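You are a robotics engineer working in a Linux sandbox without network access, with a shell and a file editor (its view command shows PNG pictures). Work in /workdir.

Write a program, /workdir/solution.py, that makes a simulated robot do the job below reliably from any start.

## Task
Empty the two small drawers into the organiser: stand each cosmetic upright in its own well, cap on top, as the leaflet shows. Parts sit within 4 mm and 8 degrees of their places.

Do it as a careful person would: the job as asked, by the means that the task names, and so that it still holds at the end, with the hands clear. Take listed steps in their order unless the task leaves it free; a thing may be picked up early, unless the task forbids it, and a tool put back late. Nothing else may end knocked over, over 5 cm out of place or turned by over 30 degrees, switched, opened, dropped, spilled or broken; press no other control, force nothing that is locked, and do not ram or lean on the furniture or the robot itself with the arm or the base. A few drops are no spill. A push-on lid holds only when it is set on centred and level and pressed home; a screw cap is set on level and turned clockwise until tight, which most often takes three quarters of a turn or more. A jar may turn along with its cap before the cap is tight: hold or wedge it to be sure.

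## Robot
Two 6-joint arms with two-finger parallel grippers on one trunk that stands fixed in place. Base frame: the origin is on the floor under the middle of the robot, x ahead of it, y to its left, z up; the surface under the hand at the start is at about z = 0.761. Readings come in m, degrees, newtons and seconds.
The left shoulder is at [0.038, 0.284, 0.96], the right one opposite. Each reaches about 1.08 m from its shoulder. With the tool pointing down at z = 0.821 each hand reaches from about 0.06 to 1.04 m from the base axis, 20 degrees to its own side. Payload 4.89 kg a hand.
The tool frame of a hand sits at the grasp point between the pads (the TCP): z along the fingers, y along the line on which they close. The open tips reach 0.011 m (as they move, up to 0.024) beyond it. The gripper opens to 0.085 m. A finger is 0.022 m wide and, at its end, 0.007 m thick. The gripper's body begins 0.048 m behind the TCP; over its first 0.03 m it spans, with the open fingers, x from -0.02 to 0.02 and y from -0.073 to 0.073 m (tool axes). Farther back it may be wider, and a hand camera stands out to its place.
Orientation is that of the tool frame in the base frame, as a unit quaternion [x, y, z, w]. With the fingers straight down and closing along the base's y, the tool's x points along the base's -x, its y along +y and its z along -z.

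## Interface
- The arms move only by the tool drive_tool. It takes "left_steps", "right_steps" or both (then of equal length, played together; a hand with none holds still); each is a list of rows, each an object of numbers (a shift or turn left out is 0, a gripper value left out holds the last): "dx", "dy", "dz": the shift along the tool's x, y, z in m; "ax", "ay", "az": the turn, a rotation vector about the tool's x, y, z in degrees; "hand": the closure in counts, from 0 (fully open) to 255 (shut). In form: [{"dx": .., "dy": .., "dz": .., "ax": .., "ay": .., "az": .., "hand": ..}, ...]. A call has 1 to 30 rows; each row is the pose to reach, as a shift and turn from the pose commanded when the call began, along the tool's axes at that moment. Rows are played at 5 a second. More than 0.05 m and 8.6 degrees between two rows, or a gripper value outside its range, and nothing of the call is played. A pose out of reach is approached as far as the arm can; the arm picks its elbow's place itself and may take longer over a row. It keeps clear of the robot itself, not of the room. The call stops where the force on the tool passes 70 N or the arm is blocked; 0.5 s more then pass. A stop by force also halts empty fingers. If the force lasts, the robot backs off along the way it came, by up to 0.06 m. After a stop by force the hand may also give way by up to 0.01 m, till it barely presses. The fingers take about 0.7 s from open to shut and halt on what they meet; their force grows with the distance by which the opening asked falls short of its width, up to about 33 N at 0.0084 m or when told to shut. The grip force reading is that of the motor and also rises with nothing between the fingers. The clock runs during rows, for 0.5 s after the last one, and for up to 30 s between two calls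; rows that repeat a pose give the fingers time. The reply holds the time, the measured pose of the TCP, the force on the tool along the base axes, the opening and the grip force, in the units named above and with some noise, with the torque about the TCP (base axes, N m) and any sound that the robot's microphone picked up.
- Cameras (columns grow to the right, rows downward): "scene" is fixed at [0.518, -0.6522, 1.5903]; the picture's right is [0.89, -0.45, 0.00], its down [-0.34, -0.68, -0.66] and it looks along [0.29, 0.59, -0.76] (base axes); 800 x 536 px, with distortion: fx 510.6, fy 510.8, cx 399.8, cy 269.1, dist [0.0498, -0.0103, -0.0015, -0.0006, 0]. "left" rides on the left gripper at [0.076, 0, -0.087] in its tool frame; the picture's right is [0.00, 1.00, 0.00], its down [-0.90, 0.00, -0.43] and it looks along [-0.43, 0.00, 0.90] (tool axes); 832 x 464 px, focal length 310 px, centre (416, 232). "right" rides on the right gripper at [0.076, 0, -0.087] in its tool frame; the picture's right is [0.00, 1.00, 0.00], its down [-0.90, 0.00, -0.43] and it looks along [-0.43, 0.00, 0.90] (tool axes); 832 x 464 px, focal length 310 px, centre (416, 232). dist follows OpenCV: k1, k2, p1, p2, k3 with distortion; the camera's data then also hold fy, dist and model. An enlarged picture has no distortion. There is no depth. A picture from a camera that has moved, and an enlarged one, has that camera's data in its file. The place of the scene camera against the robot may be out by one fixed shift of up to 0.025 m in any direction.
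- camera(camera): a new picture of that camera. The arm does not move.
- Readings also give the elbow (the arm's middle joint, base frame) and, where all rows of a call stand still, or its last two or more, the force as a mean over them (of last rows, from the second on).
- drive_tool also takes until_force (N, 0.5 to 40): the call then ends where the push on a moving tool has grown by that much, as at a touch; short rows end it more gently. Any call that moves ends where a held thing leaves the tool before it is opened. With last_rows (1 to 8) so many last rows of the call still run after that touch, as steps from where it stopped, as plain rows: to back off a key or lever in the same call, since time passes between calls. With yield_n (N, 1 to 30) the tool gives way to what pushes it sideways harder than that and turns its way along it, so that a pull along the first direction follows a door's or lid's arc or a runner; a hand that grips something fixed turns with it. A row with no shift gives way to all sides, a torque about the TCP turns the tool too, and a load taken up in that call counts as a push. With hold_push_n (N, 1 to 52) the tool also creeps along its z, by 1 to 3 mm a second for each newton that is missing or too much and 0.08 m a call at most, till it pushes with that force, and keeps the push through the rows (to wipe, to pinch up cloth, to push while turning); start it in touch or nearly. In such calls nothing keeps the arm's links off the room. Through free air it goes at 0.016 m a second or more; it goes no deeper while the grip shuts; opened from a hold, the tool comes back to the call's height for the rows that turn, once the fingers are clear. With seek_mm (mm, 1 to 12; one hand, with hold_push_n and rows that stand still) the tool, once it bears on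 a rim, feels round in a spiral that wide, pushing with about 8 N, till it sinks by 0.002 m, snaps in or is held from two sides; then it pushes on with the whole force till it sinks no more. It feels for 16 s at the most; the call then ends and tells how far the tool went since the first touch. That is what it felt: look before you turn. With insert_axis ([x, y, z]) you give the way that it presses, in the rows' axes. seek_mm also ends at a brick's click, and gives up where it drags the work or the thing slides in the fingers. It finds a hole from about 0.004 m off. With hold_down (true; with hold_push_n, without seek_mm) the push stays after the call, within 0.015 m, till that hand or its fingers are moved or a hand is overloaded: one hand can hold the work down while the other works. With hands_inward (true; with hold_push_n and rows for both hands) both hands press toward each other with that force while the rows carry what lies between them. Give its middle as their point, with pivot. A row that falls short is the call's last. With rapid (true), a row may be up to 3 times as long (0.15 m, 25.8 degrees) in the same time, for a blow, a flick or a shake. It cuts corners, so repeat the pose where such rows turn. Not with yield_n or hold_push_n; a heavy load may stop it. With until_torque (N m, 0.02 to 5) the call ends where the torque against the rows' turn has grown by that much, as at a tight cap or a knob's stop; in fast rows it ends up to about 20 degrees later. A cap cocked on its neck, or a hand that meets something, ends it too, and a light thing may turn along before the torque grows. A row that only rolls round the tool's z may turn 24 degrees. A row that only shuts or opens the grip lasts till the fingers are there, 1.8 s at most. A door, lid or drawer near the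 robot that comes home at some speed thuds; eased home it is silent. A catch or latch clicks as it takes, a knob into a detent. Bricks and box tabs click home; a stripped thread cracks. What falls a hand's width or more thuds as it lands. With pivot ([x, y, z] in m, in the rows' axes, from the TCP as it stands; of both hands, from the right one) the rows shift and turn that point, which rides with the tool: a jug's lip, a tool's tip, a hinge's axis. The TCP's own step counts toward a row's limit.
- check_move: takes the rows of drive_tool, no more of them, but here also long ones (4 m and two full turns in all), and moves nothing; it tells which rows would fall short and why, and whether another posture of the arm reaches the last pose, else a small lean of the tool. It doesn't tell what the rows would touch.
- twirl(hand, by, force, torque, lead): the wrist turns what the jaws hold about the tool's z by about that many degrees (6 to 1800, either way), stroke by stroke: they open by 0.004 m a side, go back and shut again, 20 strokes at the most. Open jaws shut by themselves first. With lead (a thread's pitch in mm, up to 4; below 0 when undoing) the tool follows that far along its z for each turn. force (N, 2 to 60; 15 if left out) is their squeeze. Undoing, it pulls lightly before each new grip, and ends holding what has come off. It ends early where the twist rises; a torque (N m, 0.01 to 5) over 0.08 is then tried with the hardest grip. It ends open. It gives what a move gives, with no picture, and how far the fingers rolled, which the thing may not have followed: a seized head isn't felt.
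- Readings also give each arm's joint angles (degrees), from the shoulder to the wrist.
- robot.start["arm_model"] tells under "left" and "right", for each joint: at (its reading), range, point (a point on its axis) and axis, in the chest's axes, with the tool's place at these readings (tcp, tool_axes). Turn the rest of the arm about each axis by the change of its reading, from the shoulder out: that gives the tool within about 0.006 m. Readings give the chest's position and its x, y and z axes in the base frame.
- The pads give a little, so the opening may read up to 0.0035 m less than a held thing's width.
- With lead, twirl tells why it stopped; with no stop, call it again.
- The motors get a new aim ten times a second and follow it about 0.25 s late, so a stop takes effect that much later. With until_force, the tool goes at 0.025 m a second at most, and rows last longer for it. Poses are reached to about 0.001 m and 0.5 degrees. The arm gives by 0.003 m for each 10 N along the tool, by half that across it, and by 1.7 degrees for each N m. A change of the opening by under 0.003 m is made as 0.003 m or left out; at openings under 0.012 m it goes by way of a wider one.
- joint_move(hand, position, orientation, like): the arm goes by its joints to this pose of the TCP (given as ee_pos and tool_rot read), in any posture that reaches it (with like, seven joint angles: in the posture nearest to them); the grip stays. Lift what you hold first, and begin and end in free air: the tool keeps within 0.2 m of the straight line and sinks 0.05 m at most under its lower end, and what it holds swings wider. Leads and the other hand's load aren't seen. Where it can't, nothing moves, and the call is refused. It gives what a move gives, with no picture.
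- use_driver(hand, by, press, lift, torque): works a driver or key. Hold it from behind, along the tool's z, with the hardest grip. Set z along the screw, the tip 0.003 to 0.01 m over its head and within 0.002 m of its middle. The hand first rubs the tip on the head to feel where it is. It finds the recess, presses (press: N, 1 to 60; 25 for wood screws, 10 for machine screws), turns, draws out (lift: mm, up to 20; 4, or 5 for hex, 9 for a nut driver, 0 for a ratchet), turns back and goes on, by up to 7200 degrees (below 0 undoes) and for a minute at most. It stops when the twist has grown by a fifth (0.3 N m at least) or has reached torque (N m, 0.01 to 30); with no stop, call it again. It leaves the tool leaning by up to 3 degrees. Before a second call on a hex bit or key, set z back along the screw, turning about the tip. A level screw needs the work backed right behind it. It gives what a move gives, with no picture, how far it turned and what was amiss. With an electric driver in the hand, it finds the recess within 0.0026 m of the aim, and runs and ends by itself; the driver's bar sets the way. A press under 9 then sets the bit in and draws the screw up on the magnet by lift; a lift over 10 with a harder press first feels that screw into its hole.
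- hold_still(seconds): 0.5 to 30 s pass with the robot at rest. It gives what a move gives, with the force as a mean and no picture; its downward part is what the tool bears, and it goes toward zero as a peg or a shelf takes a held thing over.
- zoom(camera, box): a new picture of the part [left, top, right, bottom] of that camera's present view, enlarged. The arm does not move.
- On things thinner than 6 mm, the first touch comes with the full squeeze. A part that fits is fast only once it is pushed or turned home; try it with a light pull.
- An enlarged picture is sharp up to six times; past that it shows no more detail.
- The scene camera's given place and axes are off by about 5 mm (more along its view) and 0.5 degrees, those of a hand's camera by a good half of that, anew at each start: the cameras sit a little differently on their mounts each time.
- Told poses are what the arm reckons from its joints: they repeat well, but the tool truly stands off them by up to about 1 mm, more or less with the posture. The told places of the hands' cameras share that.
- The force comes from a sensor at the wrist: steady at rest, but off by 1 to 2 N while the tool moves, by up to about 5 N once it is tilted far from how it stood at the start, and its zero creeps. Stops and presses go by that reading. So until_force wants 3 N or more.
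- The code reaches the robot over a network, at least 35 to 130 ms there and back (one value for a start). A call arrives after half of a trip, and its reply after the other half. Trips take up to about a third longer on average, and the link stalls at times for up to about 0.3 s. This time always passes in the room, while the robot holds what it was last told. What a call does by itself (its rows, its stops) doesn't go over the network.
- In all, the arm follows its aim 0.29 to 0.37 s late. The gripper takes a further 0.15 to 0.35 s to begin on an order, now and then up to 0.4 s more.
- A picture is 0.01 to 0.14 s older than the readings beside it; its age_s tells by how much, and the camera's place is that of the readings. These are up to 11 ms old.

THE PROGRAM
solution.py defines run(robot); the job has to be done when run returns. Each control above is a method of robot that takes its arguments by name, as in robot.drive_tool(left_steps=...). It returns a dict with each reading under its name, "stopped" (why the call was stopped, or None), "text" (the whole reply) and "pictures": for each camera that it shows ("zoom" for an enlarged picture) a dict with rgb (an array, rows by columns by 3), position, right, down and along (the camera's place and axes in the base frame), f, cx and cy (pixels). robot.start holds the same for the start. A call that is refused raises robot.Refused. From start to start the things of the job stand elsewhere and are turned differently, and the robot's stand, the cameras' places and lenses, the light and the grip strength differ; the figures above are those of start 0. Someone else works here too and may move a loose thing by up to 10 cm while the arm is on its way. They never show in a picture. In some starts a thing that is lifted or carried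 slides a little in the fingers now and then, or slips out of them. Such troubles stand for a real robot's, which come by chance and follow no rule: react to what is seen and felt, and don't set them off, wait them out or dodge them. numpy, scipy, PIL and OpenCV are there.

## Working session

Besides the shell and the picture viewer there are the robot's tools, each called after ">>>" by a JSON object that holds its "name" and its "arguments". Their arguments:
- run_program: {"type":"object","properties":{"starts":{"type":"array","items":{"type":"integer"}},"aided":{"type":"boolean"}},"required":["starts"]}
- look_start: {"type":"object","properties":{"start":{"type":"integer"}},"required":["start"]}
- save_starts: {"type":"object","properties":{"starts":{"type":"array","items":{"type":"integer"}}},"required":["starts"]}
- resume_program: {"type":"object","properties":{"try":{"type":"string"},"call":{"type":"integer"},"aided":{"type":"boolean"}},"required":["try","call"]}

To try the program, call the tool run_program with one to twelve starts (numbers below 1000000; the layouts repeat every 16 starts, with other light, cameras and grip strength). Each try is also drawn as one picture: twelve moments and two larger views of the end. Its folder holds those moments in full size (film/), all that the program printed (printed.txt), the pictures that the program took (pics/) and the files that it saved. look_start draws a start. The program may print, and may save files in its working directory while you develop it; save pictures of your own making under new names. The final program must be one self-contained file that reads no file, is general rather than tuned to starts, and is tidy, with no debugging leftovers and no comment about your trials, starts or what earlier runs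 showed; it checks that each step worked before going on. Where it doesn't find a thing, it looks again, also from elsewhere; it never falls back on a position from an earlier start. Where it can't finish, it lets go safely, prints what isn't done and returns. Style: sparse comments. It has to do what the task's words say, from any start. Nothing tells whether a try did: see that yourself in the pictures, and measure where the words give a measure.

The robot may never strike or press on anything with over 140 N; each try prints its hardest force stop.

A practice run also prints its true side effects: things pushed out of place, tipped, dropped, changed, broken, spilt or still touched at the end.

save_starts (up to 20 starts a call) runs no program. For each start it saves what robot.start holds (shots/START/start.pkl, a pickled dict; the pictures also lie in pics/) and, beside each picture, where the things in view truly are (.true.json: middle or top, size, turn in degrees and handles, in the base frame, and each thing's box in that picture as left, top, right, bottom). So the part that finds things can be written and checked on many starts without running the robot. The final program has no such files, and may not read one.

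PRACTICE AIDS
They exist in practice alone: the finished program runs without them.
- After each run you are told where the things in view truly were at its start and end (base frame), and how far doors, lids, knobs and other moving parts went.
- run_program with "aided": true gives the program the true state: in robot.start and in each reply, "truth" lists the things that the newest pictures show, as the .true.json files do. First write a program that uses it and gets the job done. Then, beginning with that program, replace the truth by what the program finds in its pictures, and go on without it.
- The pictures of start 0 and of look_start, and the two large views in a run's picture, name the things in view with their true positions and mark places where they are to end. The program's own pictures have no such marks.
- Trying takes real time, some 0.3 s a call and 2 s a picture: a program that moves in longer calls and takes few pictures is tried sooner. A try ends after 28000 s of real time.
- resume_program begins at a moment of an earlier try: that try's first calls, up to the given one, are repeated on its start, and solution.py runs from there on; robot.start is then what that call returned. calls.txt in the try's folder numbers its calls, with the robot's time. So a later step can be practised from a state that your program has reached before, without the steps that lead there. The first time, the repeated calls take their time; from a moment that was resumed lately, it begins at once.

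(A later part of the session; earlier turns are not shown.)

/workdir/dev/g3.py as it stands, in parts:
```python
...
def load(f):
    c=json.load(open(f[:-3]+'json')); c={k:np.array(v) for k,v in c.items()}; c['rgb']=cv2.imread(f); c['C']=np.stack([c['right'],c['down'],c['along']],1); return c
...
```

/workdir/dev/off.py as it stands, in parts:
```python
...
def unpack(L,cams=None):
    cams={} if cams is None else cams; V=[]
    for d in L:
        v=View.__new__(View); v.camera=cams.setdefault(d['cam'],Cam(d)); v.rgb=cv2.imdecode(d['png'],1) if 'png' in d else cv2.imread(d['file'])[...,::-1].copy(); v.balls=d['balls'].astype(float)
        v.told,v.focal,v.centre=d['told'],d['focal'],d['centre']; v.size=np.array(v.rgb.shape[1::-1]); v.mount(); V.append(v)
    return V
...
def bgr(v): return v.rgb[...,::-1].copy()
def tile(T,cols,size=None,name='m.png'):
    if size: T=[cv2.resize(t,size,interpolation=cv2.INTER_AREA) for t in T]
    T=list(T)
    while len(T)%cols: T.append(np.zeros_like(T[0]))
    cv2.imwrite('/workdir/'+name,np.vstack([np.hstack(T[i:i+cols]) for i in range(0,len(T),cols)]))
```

>>> {"name": "run_program", "arguments": {"starts": [17,19,20,21,23,24,25,26,27,28,30,31], "aided": true}}

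```text
start 17: the program ran to its end; ended at 54 s after 37 calls; force stops 0; side effects: none; picture: runs/007_start17/film.png
truly, at the start (base frame, m): cosmetics organiser middle [0.916, -0.074, 0.802], turned -85.0 degrees; banana lip balm middle [0.806, -0.356, 0.789], turned -81.0 degrees; blueberry lip balm middle [0.751, 0.257, 0.789], turned -88.0 degrees; melon lip balm middle [0.761, 0.111, 0.789], turned -80.0 degrees; brick lipstick middle [0.802, -0.285, 0.789], turned -91.0 degrees; lilac nail varnish middle [0.95, -0.42, 0.818], turned -115.0 degrees; mint nail varnish middle [0.848, 0.206, 0.818], turned -69.0 degrees; apricot nail varnish middle [0.816, -0.432, 0.818], turned -65.0 degrees; musk oil roller middle [0.759, 0.182, 0.79], turned -84.0 degrees; lime roll-on middle [0.945, -0.345, 0.825], turned -115.0 degrees; lotus cologne middle [0.923, -0.272, 0.788], turned -83.0 degrees; vetiver cologne middle [0.888, 0.121, 0.788], turned -87.0 degrees; night cream jar middle [0.885, 0.271, 0.802], turned -40.0 degrees; small drawer middle [0.81, 0.189, 0.797], turned -85.0 degrees; small drawer middle [0.86, -0.353, 0.797], turned -85.0 degrees
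truly, at the end (base frame, m): cosmetics organiser middle [0.916, -0.074, 0.802], turned -85.0 degrees; banana lip balm middle [0.806, -0.356, 0.789], turned -81.0 degrees; blueberry lip balm middle [0.751, 0.257, 0.789], turned -88.0 degrees; melon lip balm middle [0.761, 0.111, 0.789], turned -80.0 degrees; brick lipstick middle [0.802, -0.285, 0.789], turned -91.0 degrees; lilac nail varnish middle [0.95, -0.42, 0.818], turned -115.0 degrees; mint nail varnish middle [0.848, 0.206, 0.818], turned -69.0 degrees; apricot nail varnish middle [0.816, -0.432, 0.818], turned -65.0 degrees; musk oil roller middle [0.759, 0.182, 0.79], turned -84.0 degrees; lime roll-on middle [0.945, -0.345, 0.825], turned -115.0 degrees; lotus cologne middle [0.923, -0.272, 0.788], turned -83.0 degrees; vetiver cologne middle [0.888, 0.121, 0.788], turned -87.0 degrees; night cream jar middle [0.885, 0.271, 0.802], turned -40.0 degrees; small drawer middle [0.81, 0.189, 0.797], turned -85.0 degrees; small drawer middle [0.86, -0.353, 0.797], turned -85.0 degrees; face wash tube cap middle [0.957, -0.527, 0.8], turned 93.0 degrees
[915.87 -73.6  775.01] 5.439253112207617
9
62

start 19: the program ran to its end; ended at 54 s after 37 calls; force stops 0; side effects: none; picture: runs/007_start19/film.png
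truly, at the start (base frame, m): cosmetics organiser middle [0.87, -0.127, 0.802], turned -89.0 degrees; banana lip balm middle [0.74, -0.4, 0.788], turned -85.0 degrees; blueberry lip balm middle [0.728, 0.215, 0.788], turned -92.0 degrees; melon lip balm middle [0.728, 0.068, 0.788], turned -84.0 degrees; brick lipstick middle [0.741, -0.329, 0.788], turned -95.0 degrees; lilac nail varnish middle [0.88, -0.474, 0.818], turned -119.0 degrees; mint nail varnish middle [0.971, 0.187, 0.807], turned -17.0 degrees; apricot nail varnish middle [0.745, -0.477, 0.818], turned -69.0 degrees; musk oil roller middle [0.731, 0.14, 0.79], turned -88.0 degrees; lime roll-on middle [0.88, -0.399, 0.825], turned -119.0 degrees; lotus cologne middle [0.862, -0.325, 0.788], turned -87.0 degrees; vetiver cologne middle [0.856, 0.069, 0.788], turned -91.0 degrees; night cream jar middle [0.889, 0.166, 0.802], turned 116.0 degrees; small drawer middle [0.782, 0.143, 0.797], turned -89.0 degrees; checked cloth middle [0.93, 0.412, 0.772], its own corners [[0.832, 0.296, 0.772], [1.038, 0.306, 0.772], [1.024, 0.52, 0.774], [0.816, 0.507, 0.771]], 98% lying open
truly, at the end (base frame, m): cosmetics organiser middle [0.87, -0.127, 0.802], turned -89.0 degrees; banana lip balm middle [0.74, -0.4, 0.788], turned -85.0 degrees; blueberry lip balm middle [0.728, 0.215, 0.788], turned -92.0 degrees; melon lip balm middle [0.728, 0.068, 0.788], turned -84.0 degrees; brick lipstick middle [0.741, -0.329, 0.788], turned -95.0 degrees; lilac nail varnish middle [0.88, -0.474, 0.818], turned -119.0 degrees; mint nail varnish middle [0.971, 0.187, 0.807], turned -17.0 degrees; apricot nail varnish middle [0.745, -0.477, 0.818], turned -69.0 degrees; musk oil roller middle [0.731, 0.14, 0.79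], turned -88.0 degrees; lime roll-on middle [0.88, -0.399, 0.825], turned -119.0 degrees; lotus cologne middle [0.862, -0.325, 0.788], turned -87.0 degrees; vetiver cologne middle [0.856, 0.069, 0.788], turned -91.0 degrees; night cream jar middle [0.889, 0.166, 0.802], turned 116.0 degrees; small drawer middle [0.782, 0.143, 0.797], turned -89.0 degrees; small drawer middle [0.794, -0.401, 0.797], turned -89.0 degrees; grey work board middle [0.792, -0.129, 0.771], turned -89.0 degrees
[ 869.25 -127.54  773.26] 1.203455409175463
9
62

start 20: the program ran to its end; ended at 53 s after 36 calls; force stops 0; side effects: none; picture: runs/007_start20/film.png
truly, at the start (base frame, m): cosmetics organiser middle [0.88, -0.067, 0.786], turned -89.0 degrees; banana lip balm middle [0.75, -0.34, 0.772], turned -85.0 degrees; blueberry lip balm middle [0.738, 0.275, 0.772], turned -92.0 degrees; melon lip balm middle [0.737, 0.129, 0.772], turned -84.0 degrees; brick lipstick middle [0.751, -0.269, 0.772], turned -95.0 degrees; lilac nail varnish middle [0.89, -0.414, 0.802], turned -119.0 degrees; mint nail varnish middle [0.891, 0.242, 0.802], turned -11.0 degrees; apricot nail varnish middle [0.755, -0.417, 0.802], turned -69.0 degrees; musk oil roller middle [0.74, 0.2, 0.774], turned -88.0 degrees; lime roll-on middle [0.89, -0.339, 0.808], turned -119.0 degrees; lotus cologne middle [0.873, -0.264, 0.772], turned -87.0 degrees; vetiver cologne middle [0.865, 0.13, 0.772], turned -91.0 degrees; night cream jar middle [0.966, 0.278, 0.778], turned 26.0 degrees; small drawer middle [0.804, -0.341, 0.781], turned -89.0 degrees; small drawer middle [0.791, 0.203, 0.781], turned -89.0 degrees; face wash tube cap middle [0.896, -0.532, 0.784], turned 89.0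 degrees
truly, at the end (base frame, m): cosmetics organiser middle [0.88, -0.067, 0.786], turned -89.0 degrees; banana lip balm middle [0.75, -0.34, 0.772], turned -85.0 degrees; blueberry lip balm middle [0.738, 0.275, 0.772], turned -92.0 degrees; melon lip balm middle [0.737, 0.129, 0.772], turned -84.0 degrees; brick lipstick middle [0.751, -0.269, 0.772], turned -95.0 degrees; lilac nail varnish middle [0.89, -0.414, 0.802], turned -119.0 degrees; mint nail varnish middle [0.891, 0.242, 0.802], turned -11.0 degrees; apricot nail varnish middle [0.755, -0.417, 0.802], turned -69.0 degrees; musk oil roller middle [0.74, 0.2, 0.774], turned -88.0 degrees; lime roll-on middle [0.89, -0.339, 0.808], turned -119.0 degrees; lotus cologne middle [0.873, -0.264, 0.772], turned -87.0 degrees; vetiver cologne middle [0.865, 0.13, 0.772], turned -91.0 degrees; night cream jar middle [0.966, 0.278, 0.778], turned 26.0 degrees; small drawer middle [0.791, 0.203, 0.781], turned -89.0 degrees; small drawer middle [0.804, -0.341, 0.781], turned -89.0 degrees; face wash tube cap middle [0.896, -0.532, 0.784], turned 89.0 degrees
[880.6  -67.21 756.8 ] 1.412025596993222
8
59

start 21: the program ran to its end; ended at 56 s after 37 calls; force stops 0; side effects: none; picture: runs/007_start21/film.png
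truly, at the start (base frame, m): cosmetics organiser middle [0.856, -0.143, 0.794], turned -95.0 degrees; banana lip balm middle [0.696, -0.4, 0.78], turned -91.0 degrees; blueberry lip balm middle [0.754, 0.213, 0.78], turned -98.0 degrees; melon lip balm middle [0.737, 0.068, 0.78], turned -90.0 degrees; brick lipstick middle [0.705, -0.329, 0.78], turned -101.0 degrees; lilac nail varnish middle [0.826, -0.489, 0.81], turned -125.0 degrees; mint nail varnish middle [0.875, 0.208, 0.81], turned 149.0 degrees; apricot nail varnish middle [0.692, -0.476, 0.81], turned -75.0 degrees; musk oil roller middle [0.749, 0.138, 0.782], turned -94.0 degrees; lime roll-on middle [0.835, -0.414, 0.816], turned -125.0 degrees; lotus cologne middle [0.826, -0.338, 0.78], turned -93.0 degrees; vetiver cologne middle [0.864, 0.054, 0.78], turned -97.0 degrees; night cream jar middle [0.991, 0.07, 0.782], turned 123.0 degrees; small drawer middle [0.749, -0.406, 0.789], turned -95.0 degrees; small drawer middle [0.799, 0.135, 0.789], turned -95.0 degrees; grey work board middle [0.778, -0.136, 0.763], turned -95.0 degrees
truly, at the end (base frame, m): cosmetics organiser middle [0.856, -0.143, 0.794], turned -95.0 degrees; banana lip balm middle [0.696, -0.4, 0.78], turned -91.0 degrees; blueberry lip balm middle [0.754, 0.213, 0.78], turned -98.0 degrees; melon lip balm middle [0.737, 0.068, 0.78], turned -90.0 degrees; brick lipstick middle [0.705, -0.329, 0.78], turned -101.0 degrees; lilac nail varnish middle [0.826, -0.489, 0.81], turned -125.0 degrees; mint nail varnish middle [0.875, 0.208, 0.81], turned 149.0 degrees; apricot nail varnish middle [0.692, -0.476, 0.81], turned -75.0 degrees; musk oil roller middle [0.749, 0.138, 0.782], turned -94.0 degrees; lime roll-on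 middle [0.835, -0.414, 0.816], turned -125.0 degrees; lotus cologne middle [0.826, -0.338, 0.78], turned -93.0 degrees; vetiver cologne middle [0.864, 0.054, 0.78], turned -97.0 degrees; night cream jar middle [0.991, 0.07, 0.782], turned 123.0 degrees; small drawer middle [0.749, -0.406, 0.789], turned -95.0 degrees; small drawer middle [0.799, 0.135, 0.789], turned -95.0 degrees; face wash tube cap middle [0.823, -0.599, 0.792], turned 83.0 degrees
[ 855.43 -142.85  765.82] -5.428191810284926
9
64

start 23: the program ran to its end; ended at 56 s after 37 calls; force stops 0; side effects: none; picture: runs/007_start23/film.png
truly, at the start (base frame, m): cosmetics organiser middle [0.9, -0.078, 0.795], turned -94.0 degrees; banana lip balm middle [0.744, -0.337, 0.781], turned -90.0 degrees; blueberry lip balm middle [0.792, 0.276, 0.781], turned -97.0 degrees; melon lip balm middle [0.777, 0.13, 0.781], turned -89.0 degrees; brick lipstick middle [0.753, -0.266, 0.781], turned -100.0 degrees; lilac nail varnish middle [0.876, -0.424, 0.811], turned -124.0 degrees; mint nail varnish middle [0.952, 0.23, 0.811], turned -69.0 degrees; apricot nail varnish middle [0.742, -0.414, 0.811], turned -74.0 degrees; musk oil roller middle [0.788, 0.201, 0.783], turned -93.0 degrees; lime roll-on middle [0.884, -0.35, 0.817], turned -124.0 degrees; lotus cologne middle [0.874, -0.274, 0.781], turned -92.0 degrees; vetiver cologne middle [0.905, 0.119, 0.781], turned -96.0 degrees; night cream jar middle [0.892, 0.275, 0.795], turned -125.0 degrees; small drawer middle [0.798, -0.343, 0.79], turned -94.0 degrees; small drawer middle [0.839, 0.199, 0.79], turned -94.0 degrees; grey work board middle [0.823, -0.072, 0.764], turned -94.0 degrees
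truly, at the end (base frame, m): cosmetics organiser middle [0.9, -0.078, 0.795], turned -94.0 degrees; banana lip balm middle [0.744, -0.337, 0.781], turned -90.0 degrees; blueberry lip balm middle [0.792, 0.276, 0.781], turned -97.0 degrees; melon lip balm middle [0.777, 0.13, 0.781], turned -89.0 degrees; brick lipstick middle [0.753, -0.266, 0.781], turned -100.0 degrees; lilac nail varnish middle [0.876, -0.424, 0.811], turned -124.0 degrees; mint nail varnish middle [0.952, 0.23, 0.811], turned -69.0 degrees; musk oil roller middle [0.788, 0.201, 0.783], turned -93.0 degrees; lime roll-on middle [0.884, -0.35, 0.817], turned -124.0 degrees; lotus cologne middle [0.874, -0.274, 0.781], turned -92.0 degrees; vetiver cologne middle [0.905, 0.119, 0.781], turned -96.0 degrees; night cream jar middle [0.892, 0.275, 0.795], turned -125.0 degrees; small drawer middle [0.798, -0.343, 0.79], turned -94.0 degrees; small drawer middle [0.839, 0.199, 0.79], turned -94.0 degrees; face wash tube cap middle [0.865, -0.531, 0.793], turned 84.0 degrees; grey work board middle [0.823, -0.072, 0.764], turned -94.0 degrees
[899.77 -77.54 766.96] -4.33085952942056
9
63

start 24: the program ran to its end; ended at 57 s after 37 calls; force stops 0; side effects: none; picture: runs/007_start24/film.png
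truly, at the start (base frame, m): cosmetics organiser middle [0.891, -0.216, 0.8], turned -93.0 degrees; banana lip balm middle [0.743, -0.479, 0.787], turned -89.0 degrees; blueberry lip balm middle [0.773, 0.135, 0.787], turned -96.0 degrees; melon lip balm middle [0.762, -0.011, 0.787], turned -88.0 degrees; brick lipstick middle [0.749, -0.408, 0.786], turned -99.0 degrees; lilac nail varnish middle [0.877, -0.562, 0.816], turned -123.0 degrees; mint nail varnish middle [0.981, 0.045, 0.811], turned -146.0 degrees; apricot nail varnish middle [0.742, -0.556, 0.816], turned -73.0 degrees; musk oil roller middle [0.771, 0.06, 0.788], turned -92.0 degrees; lime roll-on middle [0.883, -0.487, 0.823], turned -123.0 degrees; lotus cologne middle [0.87, -0.412, 0.786], turned -91.0 degrees; vetiver cologne middle [0.89, -0.018, 0.786], turned -95.0 degrees; night cream jar middle [0.881, 0.087, 0.8], turned -130.0 degrees; small drawer middle [0.797, -0.484, 0.795], turned -93.0 degrees; small drawer middle [0.822, 0.06, 0.795], turned -93.0 degrees; grey work board middle [0.813, -0.212, 0.769], turned -93.0 degrees
truly, at the end (base frame, m): cosmetics organiser middle [0.891, -0.216, 0.8], turned -93.0 degrees; banana lip balm middle [0.743, -0.479, 0.787], turned -89.0 degrees; blueberry lip balm middle [0.773, 0.135, 0.787], turned -96.0 degrees; melon lip balm middle [0.762, -0.011, 0.787], turned -88.0 degrees; brick lipstick middle [0.749, -0.408, 0.786], turned -99.0 degrees; lilac nail varnish middle [0.877, -0.562, 0.816], turned -123.0 degrees; mint nail varnish middle [0.981, 0.045, 0.811], turned -146.0 degrees; apricot nail varnish middle [0.742, -0.556, 0.816], turned -73.0 degrees; musk oil roller middle [0.771, 0.06, 0.788], turned -92.0 degrees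; lime roll-on middle [0.883, -0.487, 0.823], turned -123.0 degrees; lotus cologne middle [0.87, -0.412, 0.786], turned -91.0 degrees; vetiver cologne middle [0.89, -0.018, 0.786], turned -95.0 degrees; night cream jar middle [0.881, 0.087, 0.8], turned -130.0 degrees; small drawer middle [0.822, 0.06, 0.795], turned -93.0 degrees; small drawer middle [0.797, -0.484, 0.795], turned -93.0 degrees; grey work board middle [0.813, -0.212, 0.769], turned -93.0 degrees
truly, parts that move: upper vanity chest drawer slides from 0 (shut) to 150 (open) mm: 0 at the start, 0 to 0 on the way, 0 at the end
[ 891.16 -216.2   772.21] -2.6976170460122852
9
63

start 25: the program ran to its end; ended at 55 s after 37 calls; force stops 0; side effects: none; picture: runs/007_start25/film.png
truly, at the start (base frame, m): cosmetics organiser middle [0.888, -0.052, 0.799], turned -85.0 degrees; banana lip balm middle [0.778, -0.334, 0.785], turned -81.0 degrees; blueberry lip balm middle [0.721, 0.279, 0.785], turned -88.0 degrees; melon lip balm middle [0.731, 0.132, 0.785], turned -80.0 degrees; brick lipstick middle [0.774, -0.263, 0.785], turned -91.0 degrees; lilac nail varnish middle [0.922, -0.398, 0.815], turned -115.0 degrees; mint nail varnish middle [0.861, 0.253, 0.815], turned 58.0 degrees; apricot nail varnish middle [0.788, -0.41, 0.815], turned -65.0 degrees; musk oil roller middle [0.73, 0.204, 0.787], turned -84.0 degrees; lime roll-on middle [0.917, -0.323, 0.821], turned -115.0 degrees; lotus cologne middle [0.894, -0.25, 0.785], turned -83.0 degrees; vetiver cologne middle [0.859, 0.143, 0.785], turned -87.0 degrees; night cream jar middle [0.957, 0.222, 0.791], turned -82.0 degrees; small drawer middle [0.78, 0.211, 0.794], turned -85.0 degrees; small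 drawer middle [0.832, -0.331, 0.794], turned -85.0 degrees; grey work board middle [0.81, -0.06, 0.768], turned -85.0 degrees
truly, at the end (base frame, m): cosmetics organiser middle [0.888, -0.052, 0.799], turned -85.0 degrees; banana lip balm middle [0.778, -0.334, 0.785], turned -81.0 degrees; blueberry lip balm middle [0.721, 0.279, 0.785], turned -88.0 degrees; melon lip balm middle [0.731, 0.132, 0.785], turned -80.0 degrees; brick lipstick middle [0.774, -0.263, 0.785], turned -91.0 degrees; lilac nail varnish middle [0.922, -0.398, 0.815], turned -115.0 degrees; mint nail varnish middle [0.861, 0.253, 0.815], turned 58.0 degrees; apricot nail varnish middle [0.788, -0.41, 0.815], turned -65.0 degrees; musk oil roller middle [0.73, 0.204, 0.787], turned -84.0 degrees; lime roll-on middle [0.917, -0.323, 0.821], turned -115.0 degrees; lotus cologne middle [0.894, -0.25, 0.785], turned -83.0 degrees; vetiver cologne middle [0.859, 0.143, 0.785], turned -87.0 degrees; night cream jar middle [0.957, 0.222, 0.791], turned -82.0 degrees; small drawer middle [0.78, 0.211, 0.794], turned -85.0 degrees; small drawer middle [0.832, -0.331, 0.794], turned -85.0 degrees; grey work board middle [0.81, -0.06, 0.768], turned -85.0 degrees
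[886.43 -52.28 770.53] 5.324931858411603
9
64

start 26: the program ran to its end; ended at 56 s after 37 calls; force stops 0; side effects: none; picture: runs/007_start26/film.png
truly, at the start (base frame, m): cosmetics organiser middle [0.892, -0.206, 0.792], turned -94.0 degrees; banana lip balm middle [0.738, -0.467, 0.778], turned -90.0 degrees; blueberry lip balm middle [0.781, 0.147, 0.778], turned -97.0 degrees; melon lip balm middle [0.767, 0.002, 0.778], turned -89.0 degrees; brick lipstick middle [0.746, -0.395, 0.778], turned -100.0 degrees; lilac nail varnish middle [0.871, -0.552, 0.808], turned -124.0 degrees; mint nail varnish middle [1.01, 0.007, 0.797], turned 85.0 degrees; apricot nail varnish middle [0.736, -0.543, 0.808], turned -74.0 degrees; musk oil roller middle [0.777, 0.072, 0.78], turned -93.0 degrees; lime roll-on middle [0.878, -0.478, 0.815], turned -124.0 degrees; lotus cologne middle [0.867, -0.402, 0.778], turned -92.0 degrees; vetiver cologne middle [0.895, -0.009, 0.778], turned -96.0 degrees; night cream jar middle [0.895, 0.072, 0.792], turned -165.0 degrees; small drawer middle [0.792, -0.472, 0.787], turned -94.0 degrees; grey work board middle [0.814, -0.201, 0.761], turned -94.0 degrees; small drawer middle [0.828, 0.071, 0.787], turned -94.0 degrees
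truly, at the end (base frame, m): cosmetics organiser middle [0.892, -0.206, 0.792], turned -94.0 degrees; banana lip balm middle [0.738, -0.467, 0.778], turned -90.0 degrees; blueberry lip balm middle [0.781, 0.147, 0.778], turned -97.0 degrees; melon lip balm middle [0.767, 0.002, 0.778], turned -89.0 degrees; brick lipstick middle [0.746, -0.395, 0.778], turned -100.0 degrees; lilac nail varnish middle [0.871, -0.552, 0.808], turned -124.0 degrees; mint nail varnish middle [1.01, 0.007, 0.797], turned 85.0 degrees; apricot nail varnish middle [0.736, -0.543, 0.808], turned -74.0 degrees; musk oil roller middle [0.777, 0.072, 0.78], turned -93.0 degrees; lime roll-on middle [0.878, -0.478, 0.815], turned -124.0 degrees; lotus cologne middle [0.867, -0.402, 0.778], turned -92.0 degrees; vetiver cologne middle [0.895, -0.009, 0.778], turned -96.0 degrees; night cream jar middle [0.895, 0.072, 0.792], turned -165.0 degrees; small drawer middle [0.828, 0.071, 0.787], turned -94.0 degrees; small drawer middle [0.792, -0.472, 0.787], turned -94.0 degrees; grey work board middle [0.814, -0.201, 0.761], turned -94.0 degrees
[ 892.27 -205.9   764.69] -3.78119083189974
9
64

start 27: the program ran to its end; ended at 52 s after 37 calls; force stops 0; side effects: none; picture: runs/007_start27/film.png
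truly, at the start (base frame, m): cosmetics organiser middle [0.892, -0.066, 0.799], turned -94.0 degrees; banana lip balm middle [0.737, -0.327, 0.785], turned -90.0 degrees; blueberry lip balm middle [0.782, 0.287, 0.785], turned -97.0 degrees; melon lip balm middle [0.768, 0.141, 0.785], turned -89.0 degrees; brick lipstick middle [0.745, -0.256, 0.785], turned -100.0 degrees; lilac nail varnish middle [0.87, -0.413, 0.815], turned -124.0 degrees; mint nail varnish middle [0.942, 0.221, 0.815], turned -178.0 degrees; apricot nail varnish middle [0.735, -0.403, 0.815], turned -74.0 degrees; musk oil roller middle [0.778, 0.212, 0.787], turned -93.0 degrees; lime roll-on middle [0.877, -0.338, 0.821], turned -124.0 degrees; lotus cologne middle [0.866, -0.262, 0.785], turned -92.0 degrees; vetiver cologne middle [0.896, 0.131, 0.785], turned -96.0 degrees; night cream jar middle [0.876, 0.25, 0.798], turned 89.0 degrees; small drawer middle [0.829, 0.211, 0.794], turned -94.0 degrees; small drawer middle [0.791, -0.332, 0.794], turned -94.0 degrees; grey work board middle [0.814, -0.061, 0.768], turned -94.0 degrees
truly, at the end (base frame, m): cosmetics organiser middle [0.892, -0.066, 0.799], turned -94.0 degrees; banana lip balm middle [0.737, -0.327, 0.785], turned -90.0 degrees; blueberry lip balm middle [0.782, 0.287, 0.785], turned -97.0 degrees; melon lip balm middle [0.768, 0.141, 0.785], turned -89.0 degrees; brick lipstick middle [0.745, -0.256, 0.785], turned -100.0 degrees; lilac nail varnish middle [0.87, -0.413, 0.815], turned -124.0 degrees; mint nail varnish middle [0.942, 0.221, 0.815], turned -178.0 degrees; apricot nail varnish middle [0.735, -0.403, 0.815], turned -74.0 degrees; musk oil roller middle [0.778, 0.212, 0.787], turned -93.0 degrees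; lime roll-on middle [0.877, -0.338, 0.821], turned -124.0 degrees; lotus cologne middle [0.866, -0.262, 0.785], turned -92.0 degrees; vetiver cologne middle [0.896, 0.131, 0.785], turned -96.0 degrees; night cream jar middle [0.876, 0.25, 0.798], turned 89.0 degrees; small drawer middle [0.829, 0.211, 0.794], turned -94.0 degrees; small drawer middle [0.791, -0.332, 0.794], turned -94.0 degrees; face wash tube cap middle [0.859, -0.519, 0.797], turned 84.0 degrees
[892.32 -66.53 770.52] -3.934664482152075
9
61

start 28: the program ran to its end; ended at 55 s after 37 calls; force stops 0; side effects: none; picture: runs/007_start28/film.png
truly, at the start (base frame, m): cosmetics organiser middle [0.905, -0.058, 0.8], turned -86.0 degrees; banana lip balm middle [0.789, -0.337, 0.786], turned -82.0 degrees; blueberry lip balm middle [0.747, 0.277, 0.786], turned -89.0 degrees; melon lip balm middle [0.753, 0.13, 0.786], turned -81.0 degrees; brick lipstick middle [0.786, -0.266, 0.786], turned -92.0 degrees; lilac nail varnish middle [0.932, -0.404, 0.816], turned -116.0 degrees; mint nail varnish middle [0.874, 0.191, 0.816], turned -156.0 degrees; apricot nail varnish middle [0.797, -0.414, 0.816], turned -66.0 degrees; musk oil roller middle [0.753, 0.201, 0.788], turned -85.0 degrees; lime roll-on middle [0.928, -0.329, 0.822], turned -116.0 degrees; lotus cologne middle [0.907, -0.256, 0.786], turned -84.0 degrees; vetiver cologne middle [0.881, 0.138, 0.786], turned -88.0 degrees; night cream jar middle [0.912, 0.296, 0.8], turned -64.0 degrees; small drawer middle [0.804, 0.207, 0.795], turned -86.0 degrees; small drawer middle [0.843, -0.335, 0.795], turned -86.0 degrees; grey work board middle [0.827, -0.064, 0.769], turned -86.0 degrees
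truly, at the end (base frame, m): cosmetics organiser middle [0.905, -0.058, 0.8], turned -86.0 degrees; banana lip balm middle [0.789, -0.337, 0.786], turned -82.0 degrees; blueberry lip balm middle [0.747, 0.277, 0.786], turned -89.0 degrees; melon lip balm middle [0.753, 0.13, 0.786], turned -81.0 degrees; brick lipstick middle [0.786, -0.266, 0.786], turned -92.0 degrees; lilac nail varnish middle [0.932, -0.404, 0.816], turned -116.0 degrees; mint nail varnish middle [0.874, 0.191, 0.816], turned -156.0 degrees; apricot nail varnish middle [0.797, -0.414, 0.816], turned -66.0 degrees; musk oil roller middle [0.753, 0.201, 0.788], turned -85.0 degrees; lime roll-on middle [0.928, -0.329, 0.822], turned -116.0 degrees; lotus cologne middle [0.907, -0.256, 0.786], turned -84.0 degrees; vetiver cologne middle [0.881, 0.138, 0.786], turned -88.0 degrees; night cream jar middle [0.912, 0.296, 0.8], turned -64.0 degrees; small drawer middle [0.843, -0.335, 0.795], turned -86.0 degrees; small drawer middle [0.804, 0.207, 0.795], turned -86.0 degrees; grey work board middle [0.827, -0.064, 0.769], turned -86.0 degrees
[905.7  -58.73 770.44] 4.035731495907674
9
62

start 30: the program ran to its end; ended at 56 s after 37 calls; force stops 0; side effects: none; picture: runs/007_start30/film.png
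truly, at the start (base frame, m): cosmetics organiser middle [0.895, -0.114, 0.791], turned -93.0 degrees; banana lip balm middle [0.746, -0.377, 0.777], turned -89.0 degrees; blueberry lip balm middle [0.779, 0.237, 0.777], turned -96.0 degrees; melon lip balm middle [0.768, 0.091, 0.777], turned -88.0 degrees; brick lipstick middle [0.752, -0.306, 0.777], turned -99.0 degrees; lilac nail varnish middle [0.88, -0.461, 0.807], turned -123.0 degrees; mint nail varnish middle [0.88, 0.144, 0.807], turned -154.0 degrees; apricot nail varnish middle [0.745, -0.454, 0.807], turned -73.0 degrees; musk oil roller middle [0.776, 0.162, 0.779], turned -92.0 degrees; lime roll-on middle [0.885, -0.386, 0.814], turned -123.0 degrees; lotus cologne middle [0.873, -0.31, 0.777], turned -91.0 degrees; vetiver cologne middle [0.896, 0.083, 0.777], turned -95.0 degrees; night cream jar middle [1.014, 0.189, 0.783], turned 0.0 degrees; small drawer middle [0.827, 0.162, 0.786], turned -93.0 degrees; small drawer middle [0.8, -0.382, 0.786], turned -93.0 degrees
truly, at the end (base frame, m): cosmetics organiser middle [0.895, -0.114, 0.791], turned -93.0 degrees; banana lip balm middle [0.746, -0.377, 0.777], turned -89.0 degrees; blueberry lip balm middle [0.779, 0.237, 0.777], turned -96.0 degrees; melon lip balm middle [0.768, 0.091, 0.777], turned -88.0 degrees; brick lipstick middle [0.752, -0.306, 0.777], turned -99.0 degrees; lilac nail varnish middle [0.88, -0.461, 0.807], turned -123.0 degrees; mint nail varnish middle [0.88, 0.144, 0.807], turned -154.0 degrees; musk oil roller middle [0.776, 0.162, 0.779], turned -92.0 degrees; lime roll-on middle [0.885, -0.386, 0.814], turned -123.0 degrees; lotus cologne middle [0.873, -0.31, 0.777], turned -91.0 degrees; vetiver cologne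 middle [0.896, 0.083, 0.777], turned -95.0 degrees; night cream jar middle [1.014, 0.189, 0.783], turned 0.0 degrees; small drawer middle [0.827, 0.162, 0.786], turned -93.0 degrees; small drawer middle [0.8, -0.382, 0.786], turned -93.0 degrees; grey work board middle [0.818, -0.11, 0.76], turned -93.0 degrees; face wash tube cap middle [0.894, -0.571, 0.789], turned 87.0 degrees
[ 894.52 -114.71  763.54] -2.987798662071791
9
63

start 31: the program ran to its end; ended at 57 s after 37 calls; force stops 0; side effects: none; picture: runs/007_start31/film.png
truly, at the start (base frame, m): cosmetics organiser middle [0.866, -0.178, 0.79], turned -92.0 degrees; banana lip balm middle [0.72, -0.443, 0.776], turned -88.0 degrees; blueberry lip balm middle [0.745, 0.172, 0.776], turned -95.0 degrees; melon lip balm middle [0.735, 0.026, 0.776], turned -87.0 degrees; brick lipstick middle [0.726, -0.372, 0.776], turned -98.0 degrees; lilac nail varnish middle [0.855, -0.525, 0.806], turned -122.0 degrees; mint nail varnish middle [0.869, 0.163, 0.806], turned -129.0 degrees; apricot nail varnish middle [0.72, -0.52, 0.806], turned -72.0 degrees; musk oil roller middle [0.743, 0.097, 0.778], turned -91.0 degrees; lime roll-on middle [0.86, -0.45, 0.813], turned -122.0 degrees; lotus cologne middle [0.847, -0.374, 0.776], turned -90.0 degrees; vetiver cologne middle [0.863, 0.019, 0.776], turned -94.0 degrees; night cream jar middle [0.981, 0.027, 0.779], turned -160.0 degrees; small drawer middle [0.794, 0.097, 0.785], turned -92.0 degrees; small drawer middle [0.774, -0.447, 0.785], turned -92.0 degrees; grey work board middle [0.788, -0.175, 0.759], turned -92.0 degrees
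truly, at the end (base frame, m): cosmetics organiser middle [0.866, -0.178, 0.79], turned -92.0 degrees; banana lip balm middle [0.72, -0.443, 0.776], turned -88.0 degrees; blueberry lip balm middle [0.745, 0.172, 0.776], turned -95.0 degrees; melon lip balm middle [0.735, 0.026, 0.776], turned -87.0 degrees; brick lipstick middle [0.726, -0.372, 0.776], turned -98.0 degrees; lilac nail varnish middle [0.855, -0.525, 0.806], turned -122.0 degrees; mint nail varnish middle [0.869, 0.163, 0.806], turned -129.0 degrees; apricot nail varnish middle [0.72, -0.52, 0.806], turned -72.0 degrees; musk oil roller middle [0.743, 0.097, 0.778], turned -91.0 degrees; lime roll-on middle [0.86, -0.45, 0.813], turned -122.0 degrees; lotus cologne middle [0.847, -0.374, 0.776], turned -90.0 degrees; vetiver cologne middle [0.863, 0.019, 0.776], turned -94.0 degrees; night cream jar middle [0.981, 0.027, 0.779], turned -160.0 degrees; small drawer middle [0.774, -0.447, 0.785], turned -92.0 degrees; small drawer middle [0.794, 0.097, 0.785], turned -92.0 degrees; grey work board middle [0.788, -0.175, 0.759], turned -92.0 degrees
[ 865.97 -178.21  762.18] -1.979345136733784
9
62
```

```bash
cd /workdir; cat > dev/t2.py <<'E'
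from off import *
T=[]
for f in sorted(glob.glob('runs/00[67]*/survey.pkl'))[:10]:
    D=pickle.load(open(f,'rb')); V=unpack(D['leaf'])
    T+=[bgr(V[0]),bgr(V[1])[::-1,::-1]]
tile(T,4,(440,270))
E
python3 dev/t2.py
```

```text
(no output)
```

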